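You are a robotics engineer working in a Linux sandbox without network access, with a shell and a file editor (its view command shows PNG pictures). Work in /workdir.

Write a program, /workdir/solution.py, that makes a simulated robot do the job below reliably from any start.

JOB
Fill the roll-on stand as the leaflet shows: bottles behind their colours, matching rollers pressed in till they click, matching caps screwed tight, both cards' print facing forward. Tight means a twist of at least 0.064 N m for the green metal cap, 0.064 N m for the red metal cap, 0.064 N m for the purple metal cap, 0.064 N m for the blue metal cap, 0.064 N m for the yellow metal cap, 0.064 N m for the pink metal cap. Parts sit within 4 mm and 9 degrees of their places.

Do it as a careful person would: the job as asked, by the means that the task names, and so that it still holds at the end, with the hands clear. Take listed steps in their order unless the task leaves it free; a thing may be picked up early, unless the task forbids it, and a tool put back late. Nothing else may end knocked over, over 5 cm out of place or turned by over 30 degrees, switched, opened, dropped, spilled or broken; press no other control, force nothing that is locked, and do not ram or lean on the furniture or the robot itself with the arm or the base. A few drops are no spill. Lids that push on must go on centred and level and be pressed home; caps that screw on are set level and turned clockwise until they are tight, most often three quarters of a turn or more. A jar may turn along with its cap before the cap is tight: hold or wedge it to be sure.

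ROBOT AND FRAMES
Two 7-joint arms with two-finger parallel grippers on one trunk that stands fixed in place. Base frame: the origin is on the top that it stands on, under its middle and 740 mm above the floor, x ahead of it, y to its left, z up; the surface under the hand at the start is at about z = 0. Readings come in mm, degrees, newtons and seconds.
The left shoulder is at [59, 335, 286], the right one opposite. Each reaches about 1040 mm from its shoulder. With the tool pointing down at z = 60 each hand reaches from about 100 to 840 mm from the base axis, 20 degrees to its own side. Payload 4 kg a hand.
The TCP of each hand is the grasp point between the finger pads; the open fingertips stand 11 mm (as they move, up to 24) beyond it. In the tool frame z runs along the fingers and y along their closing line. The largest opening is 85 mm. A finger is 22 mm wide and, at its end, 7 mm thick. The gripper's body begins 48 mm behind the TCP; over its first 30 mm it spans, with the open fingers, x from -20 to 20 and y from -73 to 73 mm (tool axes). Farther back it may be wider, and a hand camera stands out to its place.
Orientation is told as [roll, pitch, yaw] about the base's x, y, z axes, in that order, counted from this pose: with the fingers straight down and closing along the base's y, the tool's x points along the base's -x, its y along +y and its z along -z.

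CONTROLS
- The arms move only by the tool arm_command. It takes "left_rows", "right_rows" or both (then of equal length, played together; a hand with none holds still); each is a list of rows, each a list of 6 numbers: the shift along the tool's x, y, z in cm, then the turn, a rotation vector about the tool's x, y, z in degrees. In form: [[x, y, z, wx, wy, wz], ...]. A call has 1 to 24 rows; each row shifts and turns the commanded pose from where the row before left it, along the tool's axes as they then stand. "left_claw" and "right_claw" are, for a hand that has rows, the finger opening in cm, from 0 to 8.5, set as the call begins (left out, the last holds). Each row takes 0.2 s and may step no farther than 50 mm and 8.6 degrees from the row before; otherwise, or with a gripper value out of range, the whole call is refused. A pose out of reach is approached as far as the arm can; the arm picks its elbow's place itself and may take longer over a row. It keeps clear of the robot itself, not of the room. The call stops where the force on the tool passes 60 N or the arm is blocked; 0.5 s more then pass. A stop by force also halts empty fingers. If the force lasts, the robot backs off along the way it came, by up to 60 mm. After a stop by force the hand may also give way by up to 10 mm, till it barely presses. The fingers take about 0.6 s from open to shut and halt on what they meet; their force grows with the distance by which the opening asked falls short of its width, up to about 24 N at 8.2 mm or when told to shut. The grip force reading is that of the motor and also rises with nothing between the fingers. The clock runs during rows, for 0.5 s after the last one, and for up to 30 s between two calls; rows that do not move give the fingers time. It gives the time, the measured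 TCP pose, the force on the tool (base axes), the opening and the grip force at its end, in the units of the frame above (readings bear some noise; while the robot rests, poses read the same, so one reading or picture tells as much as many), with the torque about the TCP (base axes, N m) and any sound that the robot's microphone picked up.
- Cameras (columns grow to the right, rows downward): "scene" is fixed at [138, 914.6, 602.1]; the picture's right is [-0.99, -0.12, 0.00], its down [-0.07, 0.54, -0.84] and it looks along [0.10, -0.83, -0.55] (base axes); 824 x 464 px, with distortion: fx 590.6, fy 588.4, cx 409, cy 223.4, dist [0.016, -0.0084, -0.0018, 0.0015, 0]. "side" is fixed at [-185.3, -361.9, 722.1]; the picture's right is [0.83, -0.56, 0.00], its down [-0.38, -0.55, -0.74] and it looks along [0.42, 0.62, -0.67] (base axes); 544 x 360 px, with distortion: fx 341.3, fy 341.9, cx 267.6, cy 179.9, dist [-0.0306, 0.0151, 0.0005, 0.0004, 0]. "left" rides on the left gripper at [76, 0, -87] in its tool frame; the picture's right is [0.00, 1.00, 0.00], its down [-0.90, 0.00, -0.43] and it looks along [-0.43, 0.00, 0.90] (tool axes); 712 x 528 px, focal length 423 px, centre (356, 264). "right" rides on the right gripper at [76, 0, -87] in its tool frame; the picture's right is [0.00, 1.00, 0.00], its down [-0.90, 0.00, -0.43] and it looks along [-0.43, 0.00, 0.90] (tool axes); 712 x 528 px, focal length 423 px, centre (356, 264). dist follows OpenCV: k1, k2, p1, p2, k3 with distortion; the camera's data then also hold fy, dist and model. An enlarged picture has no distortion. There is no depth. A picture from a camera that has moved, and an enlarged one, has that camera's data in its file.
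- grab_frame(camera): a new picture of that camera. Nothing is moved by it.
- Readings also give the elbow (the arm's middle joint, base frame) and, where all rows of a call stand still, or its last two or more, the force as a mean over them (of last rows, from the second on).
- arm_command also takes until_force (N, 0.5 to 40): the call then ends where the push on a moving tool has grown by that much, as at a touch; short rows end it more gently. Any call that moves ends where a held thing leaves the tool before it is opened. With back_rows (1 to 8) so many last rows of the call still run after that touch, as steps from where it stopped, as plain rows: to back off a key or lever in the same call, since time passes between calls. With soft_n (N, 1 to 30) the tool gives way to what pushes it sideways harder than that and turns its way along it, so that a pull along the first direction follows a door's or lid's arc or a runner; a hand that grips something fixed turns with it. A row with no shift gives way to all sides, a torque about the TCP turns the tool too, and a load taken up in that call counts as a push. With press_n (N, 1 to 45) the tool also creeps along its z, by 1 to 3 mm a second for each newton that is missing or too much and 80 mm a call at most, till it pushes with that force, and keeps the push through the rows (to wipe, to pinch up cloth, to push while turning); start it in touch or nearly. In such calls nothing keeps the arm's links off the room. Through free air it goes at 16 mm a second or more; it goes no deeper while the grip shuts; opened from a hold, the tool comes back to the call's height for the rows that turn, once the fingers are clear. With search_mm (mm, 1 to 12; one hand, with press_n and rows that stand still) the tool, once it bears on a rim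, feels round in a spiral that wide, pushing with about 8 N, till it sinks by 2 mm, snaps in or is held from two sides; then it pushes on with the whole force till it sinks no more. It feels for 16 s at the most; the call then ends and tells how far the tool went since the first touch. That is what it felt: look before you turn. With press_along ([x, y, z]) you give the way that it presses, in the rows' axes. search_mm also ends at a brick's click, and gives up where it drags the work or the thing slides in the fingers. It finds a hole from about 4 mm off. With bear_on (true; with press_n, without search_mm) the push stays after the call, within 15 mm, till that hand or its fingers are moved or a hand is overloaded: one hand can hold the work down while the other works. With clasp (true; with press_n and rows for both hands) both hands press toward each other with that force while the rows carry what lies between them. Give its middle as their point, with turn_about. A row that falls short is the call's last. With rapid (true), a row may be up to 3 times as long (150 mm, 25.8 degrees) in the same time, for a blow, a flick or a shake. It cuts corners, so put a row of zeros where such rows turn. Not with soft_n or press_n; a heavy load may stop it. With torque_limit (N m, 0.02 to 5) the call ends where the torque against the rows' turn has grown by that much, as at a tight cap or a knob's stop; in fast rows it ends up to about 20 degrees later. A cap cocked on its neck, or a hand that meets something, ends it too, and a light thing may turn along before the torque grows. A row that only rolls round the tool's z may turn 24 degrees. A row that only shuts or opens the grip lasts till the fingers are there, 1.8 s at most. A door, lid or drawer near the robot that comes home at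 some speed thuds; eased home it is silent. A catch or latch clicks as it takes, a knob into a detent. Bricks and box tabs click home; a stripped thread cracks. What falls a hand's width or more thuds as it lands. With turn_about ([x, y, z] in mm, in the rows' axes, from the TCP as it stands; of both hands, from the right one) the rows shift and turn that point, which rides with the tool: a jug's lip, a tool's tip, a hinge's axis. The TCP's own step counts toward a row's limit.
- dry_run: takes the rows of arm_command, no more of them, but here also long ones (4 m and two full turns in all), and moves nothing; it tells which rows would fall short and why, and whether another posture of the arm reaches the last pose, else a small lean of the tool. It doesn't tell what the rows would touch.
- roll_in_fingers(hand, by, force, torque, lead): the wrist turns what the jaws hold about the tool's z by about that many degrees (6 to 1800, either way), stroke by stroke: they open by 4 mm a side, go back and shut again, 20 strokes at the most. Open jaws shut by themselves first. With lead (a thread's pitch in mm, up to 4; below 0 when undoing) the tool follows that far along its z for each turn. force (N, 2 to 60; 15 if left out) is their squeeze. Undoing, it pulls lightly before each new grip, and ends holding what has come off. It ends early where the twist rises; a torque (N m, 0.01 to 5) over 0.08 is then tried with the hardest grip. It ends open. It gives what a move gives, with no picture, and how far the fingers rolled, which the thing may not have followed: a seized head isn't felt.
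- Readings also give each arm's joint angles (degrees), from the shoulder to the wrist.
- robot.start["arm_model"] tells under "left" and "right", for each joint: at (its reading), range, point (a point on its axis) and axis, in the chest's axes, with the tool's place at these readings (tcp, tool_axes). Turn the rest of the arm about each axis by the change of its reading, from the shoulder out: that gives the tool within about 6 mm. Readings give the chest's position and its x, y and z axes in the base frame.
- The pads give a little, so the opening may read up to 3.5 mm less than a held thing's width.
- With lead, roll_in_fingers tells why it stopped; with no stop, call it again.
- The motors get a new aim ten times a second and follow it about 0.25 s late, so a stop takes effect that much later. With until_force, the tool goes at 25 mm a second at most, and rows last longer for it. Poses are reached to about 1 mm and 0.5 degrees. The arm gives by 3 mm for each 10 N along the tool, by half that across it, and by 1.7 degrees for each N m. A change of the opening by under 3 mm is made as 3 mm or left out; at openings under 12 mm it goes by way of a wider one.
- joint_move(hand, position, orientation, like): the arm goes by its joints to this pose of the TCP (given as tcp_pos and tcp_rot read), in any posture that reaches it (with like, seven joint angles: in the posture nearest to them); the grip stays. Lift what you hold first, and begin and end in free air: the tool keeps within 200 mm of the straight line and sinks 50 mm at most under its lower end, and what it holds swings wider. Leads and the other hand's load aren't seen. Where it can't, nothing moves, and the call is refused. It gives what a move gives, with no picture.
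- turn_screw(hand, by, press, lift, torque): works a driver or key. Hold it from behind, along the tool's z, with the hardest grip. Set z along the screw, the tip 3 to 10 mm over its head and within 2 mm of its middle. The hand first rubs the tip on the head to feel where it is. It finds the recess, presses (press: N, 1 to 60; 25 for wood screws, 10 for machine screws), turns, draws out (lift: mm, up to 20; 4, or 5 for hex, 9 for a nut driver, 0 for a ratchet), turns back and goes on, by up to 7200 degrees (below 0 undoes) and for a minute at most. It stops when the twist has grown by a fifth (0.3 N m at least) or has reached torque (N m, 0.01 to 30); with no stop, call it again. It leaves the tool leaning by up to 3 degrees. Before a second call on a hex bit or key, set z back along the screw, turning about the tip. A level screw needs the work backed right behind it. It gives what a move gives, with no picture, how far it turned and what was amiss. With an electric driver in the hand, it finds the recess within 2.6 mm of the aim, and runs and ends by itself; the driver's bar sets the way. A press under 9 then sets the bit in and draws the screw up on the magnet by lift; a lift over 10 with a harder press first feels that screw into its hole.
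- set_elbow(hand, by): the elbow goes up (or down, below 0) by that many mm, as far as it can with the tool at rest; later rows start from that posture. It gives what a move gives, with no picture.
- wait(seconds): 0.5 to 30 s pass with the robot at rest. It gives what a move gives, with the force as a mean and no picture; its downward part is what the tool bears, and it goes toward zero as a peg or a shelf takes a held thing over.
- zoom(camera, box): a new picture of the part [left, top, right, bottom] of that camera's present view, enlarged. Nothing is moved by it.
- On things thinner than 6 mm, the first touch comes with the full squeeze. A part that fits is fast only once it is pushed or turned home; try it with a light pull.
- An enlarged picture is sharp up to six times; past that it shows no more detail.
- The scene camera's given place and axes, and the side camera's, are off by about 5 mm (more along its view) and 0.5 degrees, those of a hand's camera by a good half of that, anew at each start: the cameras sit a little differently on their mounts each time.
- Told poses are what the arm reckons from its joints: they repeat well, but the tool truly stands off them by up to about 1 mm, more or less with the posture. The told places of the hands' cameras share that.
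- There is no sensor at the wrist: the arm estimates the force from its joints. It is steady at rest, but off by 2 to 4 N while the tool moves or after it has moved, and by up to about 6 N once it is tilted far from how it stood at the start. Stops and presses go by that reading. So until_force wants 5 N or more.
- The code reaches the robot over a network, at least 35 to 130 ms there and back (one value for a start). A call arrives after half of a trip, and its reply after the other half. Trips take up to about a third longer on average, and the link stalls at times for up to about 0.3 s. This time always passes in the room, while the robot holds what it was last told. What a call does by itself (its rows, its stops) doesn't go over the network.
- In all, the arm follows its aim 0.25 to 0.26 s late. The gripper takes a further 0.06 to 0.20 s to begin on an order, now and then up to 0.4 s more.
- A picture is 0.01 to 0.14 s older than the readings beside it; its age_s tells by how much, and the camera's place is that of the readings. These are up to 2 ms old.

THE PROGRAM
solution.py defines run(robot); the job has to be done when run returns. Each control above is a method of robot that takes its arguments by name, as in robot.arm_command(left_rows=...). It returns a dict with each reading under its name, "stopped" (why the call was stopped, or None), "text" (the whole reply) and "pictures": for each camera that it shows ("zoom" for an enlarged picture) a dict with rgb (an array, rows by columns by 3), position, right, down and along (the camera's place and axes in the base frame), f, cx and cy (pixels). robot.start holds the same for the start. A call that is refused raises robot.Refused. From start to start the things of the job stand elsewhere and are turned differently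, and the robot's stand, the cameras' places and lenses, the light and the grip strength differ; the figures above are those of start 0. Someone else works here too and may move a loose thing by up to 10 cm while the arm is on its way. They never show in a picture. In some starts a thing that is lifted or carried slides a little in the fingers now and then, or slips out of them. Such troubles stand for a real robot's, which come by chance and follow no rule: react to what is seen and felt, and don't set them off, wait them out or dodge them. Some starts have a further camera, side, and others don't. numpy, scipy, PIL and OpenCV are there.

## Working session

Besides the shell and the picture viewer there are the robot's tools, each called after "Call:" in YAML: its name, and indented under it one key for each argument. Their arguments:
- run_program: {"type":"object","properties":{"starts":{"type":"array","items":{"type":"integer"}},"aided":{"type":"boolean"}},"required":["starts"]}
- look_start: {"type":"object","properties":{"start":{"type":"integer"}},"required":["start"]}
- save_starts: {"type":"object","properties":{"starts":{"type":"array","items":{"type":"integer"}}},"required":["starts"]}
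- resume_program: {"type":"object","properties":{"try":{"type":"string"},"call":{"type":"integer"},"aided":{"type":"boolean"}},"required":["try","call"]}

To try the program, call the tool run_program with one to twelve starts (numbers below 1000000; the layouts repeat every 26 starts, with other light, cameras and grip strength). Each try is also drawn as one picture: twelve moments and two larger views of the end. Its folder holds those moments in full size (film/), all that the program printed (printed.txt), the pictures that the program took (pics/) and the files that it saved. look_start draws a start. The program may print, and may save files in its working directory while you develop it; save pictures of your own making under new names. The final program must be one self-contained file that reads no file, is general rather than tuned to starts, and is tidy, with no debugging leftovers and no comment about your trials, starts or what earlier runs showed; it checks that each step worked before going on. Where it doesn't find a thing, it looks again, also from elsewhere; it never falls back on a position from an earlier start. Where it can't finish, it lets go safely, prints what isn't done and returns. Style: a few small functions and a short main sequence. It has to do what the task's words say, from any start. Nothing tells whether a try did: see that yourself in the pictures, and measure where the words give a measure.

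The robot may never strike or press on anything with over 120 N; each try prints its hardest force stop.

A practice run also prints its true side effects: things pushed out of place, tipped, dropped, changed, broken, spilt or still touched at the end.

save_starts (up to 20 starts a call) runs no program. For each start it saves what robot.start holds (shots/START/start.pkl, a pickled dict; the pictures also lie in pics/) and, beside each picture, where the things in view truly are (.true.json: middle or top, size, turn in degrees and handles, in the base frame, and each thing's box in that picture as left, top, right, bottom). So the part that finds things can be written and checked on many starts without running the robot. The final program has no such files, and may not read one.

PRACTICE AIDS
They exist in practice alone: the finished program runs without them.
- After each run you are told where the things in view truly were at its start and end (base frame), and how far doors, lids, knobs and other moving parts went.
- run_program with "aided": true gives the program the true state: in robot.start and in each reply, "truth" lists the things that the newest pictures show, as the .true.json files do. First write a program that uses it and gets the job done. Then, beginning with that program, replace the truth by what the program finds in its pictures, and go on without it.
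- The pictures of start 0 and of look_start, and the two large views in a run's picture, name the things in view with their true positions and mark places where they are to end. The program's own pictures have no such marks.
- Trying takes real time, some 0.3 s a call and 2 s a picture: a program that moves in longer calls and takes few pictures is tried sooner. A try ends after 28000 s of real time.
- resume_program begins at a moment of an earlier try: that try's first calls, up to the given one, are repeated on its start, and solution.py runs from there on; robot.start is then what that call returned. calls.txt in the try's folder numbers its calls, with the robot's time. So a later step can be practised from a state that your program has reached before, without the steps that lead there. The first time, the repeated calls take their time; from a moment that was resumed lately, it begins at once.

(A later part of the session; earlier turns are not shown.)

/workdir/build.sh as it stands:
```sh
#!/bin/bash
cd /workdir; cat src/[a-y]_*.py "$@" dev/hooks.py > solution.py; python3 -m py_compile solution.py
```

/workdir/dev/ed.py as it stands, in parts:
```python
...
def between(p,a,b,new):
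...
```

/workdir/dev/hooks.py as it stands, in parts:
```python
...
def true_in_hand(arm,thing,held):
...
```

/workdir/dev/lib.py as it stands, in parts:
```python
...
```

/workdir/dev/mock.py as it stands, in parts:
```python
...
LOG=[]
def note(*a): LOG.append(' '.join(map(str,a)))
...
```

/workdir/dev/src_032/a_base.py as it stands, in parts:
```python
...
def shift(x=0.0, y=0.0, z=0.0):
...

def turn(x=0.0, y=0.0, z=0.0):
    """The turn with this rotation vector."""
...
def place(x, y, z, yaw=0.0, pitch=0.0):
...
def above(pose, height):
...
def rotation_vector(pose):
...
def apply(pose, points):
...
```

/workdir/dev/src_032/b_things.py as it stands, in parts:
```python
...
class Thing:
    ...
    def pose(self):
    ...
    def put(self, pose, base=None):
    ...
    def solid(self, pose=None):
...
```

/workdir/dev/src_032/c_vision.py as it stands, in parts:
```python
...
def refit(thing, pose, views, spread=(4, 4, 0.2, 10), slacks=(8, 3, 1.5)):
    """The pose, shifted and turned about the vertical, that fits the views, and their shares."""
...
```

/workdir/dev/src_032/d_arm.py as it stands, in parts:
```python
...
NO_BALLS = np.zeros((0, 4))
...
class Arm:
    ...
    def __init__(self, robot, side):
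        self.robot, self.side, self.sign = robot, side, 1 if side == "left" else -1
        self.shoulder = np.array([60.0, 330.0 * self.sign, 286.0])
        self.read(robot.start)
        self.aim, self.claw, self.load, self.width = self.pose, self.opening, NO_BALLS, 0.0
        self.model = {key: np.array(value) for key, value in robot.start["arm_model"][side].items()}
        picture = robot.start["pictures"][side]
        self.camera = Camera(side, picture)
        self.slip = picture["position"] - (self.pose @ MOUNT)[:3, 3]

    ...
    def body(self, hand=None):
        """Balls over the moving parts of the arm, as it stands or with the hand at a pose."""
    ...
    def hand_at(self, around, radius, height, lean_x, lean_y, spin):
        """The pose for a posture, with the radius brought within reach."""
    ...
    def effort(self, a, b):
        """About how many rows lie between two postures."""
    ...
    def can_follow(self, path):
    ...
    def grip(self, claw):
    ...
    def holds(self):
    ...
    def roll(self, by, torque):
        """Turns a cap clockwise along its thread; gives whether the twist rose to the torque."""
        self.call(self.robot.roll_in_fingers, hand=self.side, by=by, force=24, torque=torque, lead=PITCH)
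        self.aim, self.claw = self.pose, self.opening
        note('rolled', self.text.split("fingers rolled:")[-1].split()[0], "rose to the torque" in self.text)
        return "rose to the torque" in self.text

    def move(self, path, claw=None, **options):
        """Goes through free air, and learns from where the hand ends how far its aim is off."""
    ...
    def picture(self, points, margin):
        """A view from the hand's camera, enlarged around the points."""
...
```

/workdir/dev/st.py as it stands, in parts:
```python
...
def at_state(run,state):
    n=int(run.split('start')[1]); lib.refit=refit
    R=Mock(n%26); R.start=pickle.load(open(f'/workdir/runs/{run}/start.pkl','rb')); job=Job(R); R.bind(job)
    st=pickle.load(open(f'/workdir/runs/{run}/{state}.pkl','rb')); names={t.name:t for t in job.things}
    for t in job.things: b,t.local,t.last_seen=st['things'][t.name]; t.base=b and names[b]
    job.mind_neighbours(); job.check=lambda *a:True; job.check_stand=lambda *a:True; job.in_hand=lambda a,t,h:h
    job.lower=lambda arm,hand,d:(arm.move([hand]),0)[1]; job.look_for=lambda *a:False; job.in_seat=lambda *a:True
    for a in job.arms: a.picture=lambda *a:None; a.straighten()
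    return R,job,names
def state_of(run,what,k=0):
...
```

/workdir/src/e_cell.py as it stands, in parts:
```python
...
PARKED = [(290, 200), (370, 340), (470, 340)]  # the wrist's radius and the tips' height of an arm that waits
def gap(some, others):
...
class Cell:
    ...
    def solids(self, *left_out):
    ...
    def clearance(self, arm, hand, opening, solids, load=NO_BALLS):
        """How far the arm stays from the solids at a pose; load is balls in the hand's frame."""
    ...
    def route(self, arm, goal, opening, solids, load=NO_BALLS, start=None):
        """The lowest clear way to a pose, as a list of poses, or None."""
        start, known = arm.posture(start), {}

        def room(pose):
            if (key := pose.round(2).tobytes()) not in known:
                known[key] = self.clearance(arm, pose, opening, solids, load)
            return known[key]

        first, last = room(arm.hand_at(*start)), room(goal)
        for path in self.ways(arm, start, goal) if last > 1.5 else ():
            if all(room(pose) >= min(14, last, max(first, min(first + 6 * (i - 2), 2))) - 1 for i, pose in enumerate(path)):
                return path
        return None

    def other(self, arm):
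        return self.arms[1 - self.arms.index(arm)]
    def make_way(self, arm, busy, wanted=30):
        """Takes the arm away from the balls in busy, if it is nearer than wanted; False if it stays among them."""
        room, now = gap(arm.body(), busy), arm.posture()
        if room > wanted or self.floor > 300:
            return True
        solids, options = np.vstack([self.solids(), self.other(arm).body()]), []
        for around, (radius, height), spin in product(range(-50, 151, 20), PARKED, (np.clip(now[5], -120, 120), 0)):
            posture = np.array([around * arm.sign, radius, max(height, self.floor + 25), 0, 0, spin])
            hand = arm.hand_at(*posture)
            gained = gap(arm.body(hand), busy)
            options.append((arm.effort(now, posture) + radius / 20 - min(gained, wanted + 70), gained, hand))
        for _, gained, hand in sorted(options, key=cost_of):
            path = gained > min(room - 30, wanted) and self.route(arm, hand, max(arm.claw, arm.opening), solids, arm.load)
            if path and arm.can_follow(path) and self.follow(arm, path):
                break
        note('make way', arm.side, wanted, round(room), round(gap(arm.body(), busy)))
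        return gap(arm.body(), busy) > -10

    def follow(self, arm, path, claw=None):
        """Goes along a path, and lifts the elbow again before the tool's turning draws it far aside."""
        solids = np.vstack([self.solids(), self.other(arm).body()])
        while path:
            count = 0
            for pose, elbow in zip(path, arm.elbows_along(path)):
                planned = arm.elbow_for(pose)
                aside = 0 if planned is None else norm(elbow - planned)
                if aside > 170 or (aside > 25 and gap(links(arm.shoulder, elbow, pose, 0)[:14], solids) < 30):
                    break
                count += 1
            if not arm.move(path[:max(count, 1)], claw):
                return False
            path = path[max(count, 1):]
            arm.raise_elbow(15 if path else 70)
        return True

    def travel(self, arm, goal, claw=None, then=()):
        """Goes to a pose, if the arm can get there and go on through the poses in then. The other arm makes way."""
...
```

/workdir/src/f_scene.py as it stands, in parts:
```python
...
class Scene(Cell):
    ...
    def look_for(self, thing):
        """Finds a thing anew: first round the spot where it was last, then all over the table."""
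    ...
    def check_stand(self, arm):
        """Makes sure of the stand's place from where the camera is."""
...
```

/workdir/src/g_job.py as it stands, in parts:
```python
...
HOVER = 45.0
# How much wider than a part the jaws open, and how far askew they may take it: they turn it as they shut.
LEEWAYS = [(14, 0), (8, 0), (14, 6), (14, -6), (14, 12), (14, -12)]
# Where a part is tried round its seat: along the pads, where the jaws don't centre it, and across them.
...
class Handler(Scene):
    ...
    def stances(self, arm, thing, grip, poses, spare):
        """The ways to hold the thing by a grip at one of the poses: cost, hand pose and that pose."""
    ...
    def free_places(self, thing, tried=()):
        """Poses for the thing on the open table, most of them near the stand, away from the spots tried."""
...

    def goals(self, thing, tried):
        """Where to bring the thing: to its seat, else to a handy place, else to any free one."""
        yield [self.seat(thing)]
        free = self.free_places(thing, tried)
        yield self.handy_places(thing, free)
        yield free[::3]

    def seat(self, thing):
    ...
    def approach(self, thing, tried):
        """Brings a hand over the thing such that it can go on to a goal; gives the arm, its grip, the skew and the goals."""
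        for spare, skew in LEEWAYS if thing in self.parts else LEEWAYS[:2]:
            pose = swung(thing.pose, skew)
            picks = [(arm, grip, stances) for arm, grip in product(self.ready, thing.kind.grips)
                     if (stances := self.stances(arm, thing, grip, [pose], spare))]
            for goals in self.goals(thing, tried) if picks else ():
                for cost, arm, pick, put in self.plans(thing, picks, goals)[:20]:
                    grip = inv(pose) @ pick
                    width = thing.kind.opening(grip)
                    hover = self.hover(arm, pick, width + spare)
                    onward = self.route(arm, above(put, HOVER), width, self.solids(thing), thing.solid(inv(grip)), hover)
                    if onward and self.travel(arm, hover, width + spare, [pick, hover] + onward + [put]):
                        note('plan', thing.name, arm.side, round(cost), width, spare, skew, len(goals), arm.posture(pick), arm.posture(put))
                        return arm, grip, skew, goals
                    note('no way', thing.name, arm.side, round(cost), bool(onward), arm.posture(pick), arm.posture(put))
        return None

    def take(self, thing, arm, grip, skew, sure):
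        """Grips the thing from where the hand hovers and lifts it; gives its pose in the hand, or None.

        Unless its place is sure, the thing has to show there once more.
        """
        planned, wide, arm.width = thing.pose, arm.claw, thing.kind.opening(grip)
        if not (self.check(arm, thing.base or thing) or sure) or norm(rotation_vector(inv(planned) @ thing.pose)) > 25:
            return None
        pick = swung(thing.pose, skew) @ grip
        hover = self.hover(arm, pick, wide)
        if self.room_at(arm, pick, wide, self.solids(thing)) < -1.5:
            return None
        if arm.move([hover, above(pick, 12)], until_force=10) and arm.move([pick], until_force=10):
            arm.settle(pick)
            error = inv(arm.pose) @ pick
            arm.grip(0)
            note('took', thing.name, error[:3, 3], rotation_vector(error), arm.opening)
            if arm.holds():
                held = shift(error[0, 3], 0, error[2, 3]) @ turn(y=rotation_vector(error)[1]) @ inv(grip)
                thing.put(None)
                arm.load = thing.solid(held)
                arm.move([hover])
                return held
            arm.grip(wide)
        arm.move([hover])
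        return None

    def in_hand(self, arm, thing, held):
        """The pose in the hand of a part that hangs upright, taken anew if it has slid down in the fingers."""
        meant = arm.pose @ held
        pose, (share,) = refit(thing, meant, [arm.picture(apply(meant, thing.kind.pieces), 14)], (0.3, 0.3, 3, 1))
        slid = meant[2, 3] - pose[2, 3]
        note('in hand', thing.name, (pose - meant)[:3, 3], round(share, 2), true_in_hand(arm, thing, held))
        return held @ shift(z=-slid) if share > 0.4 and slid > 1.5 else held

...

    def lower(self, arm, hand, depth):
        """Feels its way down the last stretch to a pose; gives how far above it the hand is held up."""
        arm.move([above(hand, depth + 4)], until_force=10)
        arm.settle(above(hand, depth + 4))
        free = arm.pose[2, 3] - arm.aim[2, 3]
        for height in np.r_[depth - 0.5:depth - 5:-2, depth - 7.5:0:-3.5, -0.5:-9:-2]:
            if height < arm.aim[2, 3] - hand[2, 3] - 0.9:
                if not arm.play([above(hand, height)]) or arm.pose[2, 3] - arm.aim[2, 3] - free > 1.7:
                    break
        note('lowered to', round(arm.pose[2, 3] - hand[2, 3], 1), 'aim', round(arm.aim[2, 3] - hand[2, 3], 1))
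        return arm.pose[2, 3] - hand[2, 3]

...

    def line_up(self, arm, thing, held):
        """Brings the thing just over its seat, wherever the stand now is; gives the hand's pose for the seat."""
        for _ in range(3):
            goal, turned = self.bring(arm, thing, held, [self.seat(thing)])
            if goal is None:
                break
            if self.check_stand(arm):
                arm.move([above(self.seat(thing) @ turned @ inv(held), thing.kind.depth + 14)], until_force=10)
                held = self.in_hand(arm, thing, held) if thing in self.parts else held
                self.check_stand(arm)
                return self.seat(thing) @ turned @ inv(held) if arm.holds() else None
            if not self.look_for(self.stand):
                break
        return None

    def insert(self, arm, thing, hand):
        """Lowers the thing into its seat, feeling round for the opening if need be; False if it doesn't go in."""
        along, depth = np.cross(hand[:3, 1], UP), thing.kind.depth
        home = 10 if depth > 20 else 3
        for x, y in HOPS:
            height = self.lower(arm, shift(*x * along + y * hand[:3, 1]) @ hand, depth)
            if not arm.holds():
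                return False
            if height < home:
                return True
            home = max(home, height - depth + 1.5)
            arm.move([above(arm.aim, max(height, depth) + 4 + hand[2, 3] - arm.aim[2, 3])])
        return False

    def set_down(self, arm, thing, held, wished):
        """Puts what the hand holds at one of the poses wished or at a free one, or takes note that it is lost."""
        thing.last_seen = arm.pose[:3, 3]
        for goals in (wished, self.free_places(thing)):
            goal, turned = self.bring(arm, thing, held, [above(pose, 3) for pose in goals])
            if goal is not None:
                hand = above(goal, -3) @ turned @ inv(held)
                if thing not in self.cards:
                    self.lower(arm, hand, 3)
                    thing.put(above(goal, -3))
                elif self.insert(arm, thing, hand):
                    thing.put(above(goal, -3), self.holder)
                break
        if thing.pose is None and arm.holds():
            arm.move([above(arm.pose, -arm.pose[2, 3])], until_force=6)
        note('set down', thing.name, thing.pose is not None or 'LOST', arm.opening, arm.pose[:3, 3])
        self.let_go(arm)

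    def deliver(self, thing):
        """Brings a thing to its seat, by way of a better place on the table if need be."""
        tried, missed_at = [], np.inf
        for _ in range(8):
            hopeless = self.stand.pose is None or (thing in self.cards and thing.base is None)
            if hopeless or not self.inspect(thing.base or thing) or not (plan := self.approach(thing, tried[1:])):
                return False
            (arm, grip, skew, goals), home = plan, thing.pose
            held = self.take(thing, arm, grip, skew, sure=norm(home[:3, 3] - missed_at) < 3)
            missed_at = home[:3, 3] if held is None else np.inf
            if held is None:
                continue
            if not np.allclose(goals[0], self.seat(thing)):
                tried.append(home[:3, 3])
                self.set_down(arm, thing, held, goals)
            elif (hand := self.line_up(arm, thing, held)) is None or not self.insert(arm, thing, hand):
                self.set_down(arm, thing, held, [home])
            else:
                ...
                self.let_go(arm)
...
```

```bash
cd /workdir; grep -h '# plan' runs/03*/log.txt | awk '{print $8,$9}' | sort | uniq -c; cat > /tmp/e2.py <<'EOF'
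import sys; sys.path.insert(0,'dev'); from ed import *
between('src/e_cell.py','        solids, options = np.vstack([self.solids(), self.other(arm)','        note(\'make way\'','''        solids, opening, options = np.vstack([self.solids(), self.other(arm).body()]), max(arm.claw, arm.opening), []
        for around, (radius, height), spin in product(range(-50, 151, 20), PARKED, (np.clip(now[5], -120, 120), 0)):
            posture = np.array([around * arm.sign, radius, max(height, self.floor + 25), 0, 0, spin])
            hand = arm.hand_at(*posture)
            gained = gap(arm.body(hand), busy)
            if gained > min(room - 30, wanted) and self.clearance(arm, hand, opening, solids, arm.load) > 5:
                options.append((arm.effort(now, posture) + radius / 20 - min(gained, wanted + 70), hand))
        for _, hand in sorted(options, key=cost_of)[:20:2] + sorted(options, key=cost_of)[20::5]:
            path = self.route(arm, hand, opening, solids, arm.load)
            if path and arm.can_follow(path) and self.follow(arm, path):
                break
''')
sub('src/e_cell.py',("        for _, hand in sorted(options, key=cost_of)[:20:2] + sorted(options, key=cost_of)[20::5]:\n","        for _, hand in sorted(options, key=cost_of)[::3]:\n"))
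sub('src/d_arm.py',("        self.aim, self.claw, self.load, self.width = self.pose, self.opening, NO_BALLS, 0.0\n",
"""        self.aim, self.claw = self.pose, self.opening
        self.held, self.load, self.width = None, NO_BALLS, 0.0  # of the thing in the hand: pose, balls and width
"""))
sub('src/g_job.py',
("LEEWAYS = [(14, 0), (8, 0), (14, 6), (14, -6), (14, 12), (14, -12)]","LEEWAYS = [(14, 0), (8, 0), (14, 8), (14, -8), (16, 16), (16, -16), (20, 24), (20, -24), (22, 32), (22, -32)]"),
("and how far askew they may take it: they turn it as they shut.","and how far askew they may take it on its way to a better place."),
('''    def goals(self, thing, tried):
        """Where to bring the thing: to its seat, else to a handy place, else to any free one."""
        yield [self.seat(thing)]
''','''    def goals(self, thing, skew, tried):
        """Where to bring the thing: to its seat, else to a handy place, else to any free one."""
        if not skew:
            yield [self.seat(thing)]
'''),
("self.goals(thing, tried) if picks","self.goals(thing, skew, tried) if picks"),
('''lifts it; gives its pose in the hand, or None.

        Unless its place is sure, the thing has to show there once more.
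        """''','''lifts it. Unless its place is sure, it has to show there."""'''),
('''> 25:
            return None
''','''> 25:
            return False
'''),
('''< -1.5:
            return None
''','''< -1.5:
            return False
'''),
('''                held = shift(error[0, 3], 0, error[2, 3]) @ turn(y=rotation_vector(error)[1]) @ inv(grip)
                thing.put(None)
                arm.load = thing.solid(held)
                arm.move([hover])
                return held
            arm.grip(wide)
        arm.move([hover])
        return None
''','''                arm.held = shift(error[0, 3], 0, error[2, 3]) @ turn(y=rotation_vector(error)[1]) @ inv(grip)
                arm.load = thing.solid(arm.held)
                thing.put(None)
            else:
                arm.grip(wide)
        arm.move([hover])
        return thing.pose is None
'''))
between('src/g_job.py','    def in_hand(self','    def lower(self','''    def sits_well(self, arm, thing):
        """Takes note of how far a part has slid down in the fingers; False if it may have tipped in them, too."""
        meant = arm.pose @ arm.held
        pose, (share,) = refit(thing, meant, [arm.picture(apply(meant, thing.kind.pieces), 18)], (0.3, 0.3, 3, 1))
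        slid = meant[2, 3] - pose[2, 3] if share > 0.4 else 0
        note('in hand', thing.name, (pose - meant)[:3, 3], round(share, 2), true_in_hand(arm, thing, arm.held))
        if slid > 1.5:
            arm.held = arm.held @ shift(z=-slid)
        return slid < (10 if arm.pose[2, 2] < -0.99 else 5)

    def bring(self, arm, thing, goals):
        """Carries the thing high over one of the goals; gives that and the turn that it has there."""
        now = arm.posture()
        options = [(cost + arm.effort(now, arm.posture(hand)) / 3, hand, goal)
                   for cost, hand, goal in self.stances(arm, thing, inv(arm.held), goals, 7)]
        heights = (100, 70, HOVER, 34) if thing.kind.depth > 20 else (thing.kind.depth + 18, HOVER, thing.kind.depth + 10)
        for (_, hand, goal), height in product(sorted(options, key=cost_of)[:8], heights):
            if arm.holds() and self.travel(arm, above(hand, height), then=[hand]):
                return goal, inv(goal) @ hand @ arm.held
        return None, None

''')
between('src/g_job.py','    def line_up(self','    def insert(self','''    def line_up(self, arm, thing):
        """Brings the thing just over its seat, wherever the stand now is; gives the hand's pose for the seat, or None."""
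        for _ in range(3):
            goal, turned = self.bring(arm, thing, [self.seat(thing)])
            if goal is None:
                break
            if self.check_stand(arm):
                arm.move([above(self.seat(thing) @ turned @ inv(arm.held), thing.kind.depth + 14)], until_force=10)
                good = arm.holds() and (thing in self.cards or self.sits_well(arm, thing))
                self.check_stand(arm)
                return self.seat(thing) @ turned @ inv(arm.held) if good else None
            if not self.look_for(self.stand):
                break
        return None

''')
sub('src/g_job.py',("def set_down(self, arm, thing, held, wished)","def set_down(self, arm, thing, wished)"),
("self.bring(arm, thing, held, [above","self.bring(arm, thing, [above"),("@ turned @ inv(held)\n                if thing not","@ turned @ inv(arm.held)\n                if thing not"),
('''            held = self.take(thing, arm, grip, skew, sure=norm(home[:3, 3] - missed_at) < 3)
            missed_at = home[:3, 3] if held is None else np.inf
            if held is None:
                continue
''','''            taken = self.take(thing, arm, grip, skew, sure=norm(home[:3, 3] - missed_at) < 3)
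            missed_at = np.inf if taken else home[:3, 3]
            if not taken:
                continue
'''),("self.set_down(arm, thing, held, goals)","self.set_down(arm, thing, goals)"),("self.line_up(arm, thing, held))","self.line_up(arm, thing))"),
("self.set_down(arm, thing, held, [home])","self.set_down(arm, thing, [home] + self.free_places(thing))"))
EOF
python3 /tmp/e2.py; ./build.sh; sed -i 's/job.in_hand=lambda a,t,h:h/job.sits_well=lambda a,t:True/' dev/mock.py dev/st.py; cd dev; export OMP_NUM_THREADS=1; cat > w7.py <<'EOF'
from w3 import *
def show(tag):
    print(tag); print('\n'.join('   '+l[:170] for l in LOG[:14] if not l.startswith(('stroke','took')))); LOG.clear()
for run,name in (('033_start60','pink roller'),('033_start64','yellow roller'),('033_start64','purple cap'),('033_start73','purple bottle'),('033_start58','blue cap')):
    R,job,N=at_state(run,state_of(run,'deliver '+name,1)); t=time.time(); ok=job.deliver(N[name]); show((run,name,ok,round(R.worst),round(time.time()-t)))
EOF
timeout 500 python3 w7.py
```

```text
      7 -20 [
      1 -20 [-40.9
      1 -20 [-52.6
      1 -20 [-77.8
      1 -20 [-87.1
    174 0 [
      1 0 [-10.
      1 0 [-11.5
      1 0 [-110.8
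      1 0 [-112.2
      1 0 [-119.9
      1 0 [-12.1
      1 0 [-12.2
      1 0 [-126.
      1 0 [-13.
      1 0 [-13.8
      1 0 [-14.2
      1 0 [-17.5
      1 0 [-20.8
      1 0 [-21.9
      1 0 [-22.
      1 0 [-23.
      1 0 [-25.3
      1 0 [-27.4
      1 0 [-27.5
      1 0 [-29.8
      1 0 [-32.3
      1 0 [-32.4
      1 0 [-34.5
      1 0 [-37.5
      1 0 [-37.7
      1 0 [-39.3
      1 0 [-42.5
      1 0 [-43.
      1 0 [-43.4
      1 0 [-45.2
      1 0 [-49.
      1 0 [-49.2
      1 0 [-53.9
      1 0 [-54.
      1 0 [-56.4
      1 0 [-56.7
      1 0 [-57.4
      1 0 [-57.5
      1 0 [-57.6
      1 0 [-58.6
      1 0 [-61.2
      1 0 [-61.4
      1 0 [-62.1
      1 0 [-63.
      1 0 [-63.3
      1 0 [-64.4
      1 0 [-66.5
      2 0 [-67.1
      1 0 [-67.7
      1 0 [-69.2
      1 0 [-70.2
      1 0 [-70.6
      1 0 [-70.9
      1 0 [-71.6
      1 0 [-72.1
      1 0 [-72.2
      1 0 [-72.3
      1 0 [-72.6
      1 0 [-73.2
      2 0 [-73.3
      1 0 [-74.
      1 0 [-74.1
      1 0 [-74.3
      1 0 [-74.4
      1 0 [-74.5
      2 0 [-74.9
      1 0 [-75.7
      1 0 [-76.
      1 0 [-76.3
      2 0 [-76.6
      1 0 [-76.7
      1 0 [-77.2
      2 0 [-77.3
      1 0 [-77.6
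      1 0 [-78.3
      1 0 [-79.
      1 0 [-79.1
      1 0 [-79.4
      1 0 [-80.9
      2 0 [-81.6
      1 0 [-81.8
      2 0 [-82.4
      1 0 [-83.3
      1 0 [-84.1
      4 0 [-85.1
      3 0 [-85.2
      2 0 [-85.6
      1 0 [-87.6
      1 0 [-89.6
      1 0 [-89.8
      1 0 [-96.
      1 0 [100.3
      1 0 [126.
      9 14 -6
    775 14 0
      6 14 6
      5 20 [
      1 20 [-89.
      1 20 [-97.9
      2 8 0
('033_start60', 'pink roller', True, 83, 5)
   plan pink roller right 99 12.4 16 16 28 [ 78.8 575.8   9.8 -30.9  45.5 135.3] [ 76.3 550.1   9.6   0.   55.  103.7]
   set down pink roller True 12.4 [-82.5 204.3   9.6]
   plan pink roller right 68 12.4 14 0 1 [ 84.6 536.6   6.9   0.   35.   95.4] [ 95.8 416.6  78.5  11.5 -53.8  96.2]
('033_start64', 'yellow roller', True, 53, 5)
   plan yellow roller right 59 12.4 20 24 26 [ 77.7 463.1   4.5 -18.8   6.8  -7.7] [ 76.8 572.4   4.4 -14.1  14.1 -31.8]
   set down yellow roller True 12.4 [109.6 146.8   4.4]
   plan yellow roller right 71 12.4 14 0 1 [ 73.4 635.7   6.9 -24.7  24.7 151.6] [ 95.5 543.4  77.7 -13.7 -53.3  70. ]
('033_start64', 'purple cap', True, 117, 14)
   make way right 30 -125 102
   plan purple cap left 75 30 14 8 30 [-79.1 573.4   8.9  43.8  10.2   2.2] [-62.3 315.2   5.8  10.6  10.6  17.3]
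   set down purple cap True 30 [145.5 112.    5.8]
   make way left 30 -101 117
   plan purple cap right 89 18.7 14 0 1 [ 68.5 616.1   6.9 -24.7  24.7 156.5] [ 25.7 441.7  83.6  47.4  27.9 -85.3]
('033_start73', 'purple bottle', False, 232, 1)

('033_start58', 'blue cap', True, 47, 24)
   make way right 30 -91 -6
   plan blue cap left 52 18.7 14 0 32 [-87.  499.6   4.1  19.9   1.8   2.3] [-95.4 475.6   4.4   0.  -20.  -84.6]
   make way right 30 1 1
   set down blue cap True 18.7 [ 129.5 -143.5    4.4]
   make way right 30 24 69
   make way right 30 -47 36
   plan blue cap left 73 18.7 14 0 1 [ -61.1  540.9    6.9    0.    35.  -118.9] [-88.  442.   83.3  46.9 -28.8 -33.6]
```

```bash
cd /workdir/dev; export OMP_NUM_THREADS=1; timeout 200 python3 mock.py 12; (nice -n 19 timeout 2400 python3 mock.py 1 6 8 13 14 15 16 18 19 20 22 23 24 25 > /tmp/m2.txt 2>&1 &); cd ..; ./build.sh
```

```text
12 bad [] t 966 worst 53 plans 26 noway 0 dry 0 limit 0 raises 30 cpu 50
```

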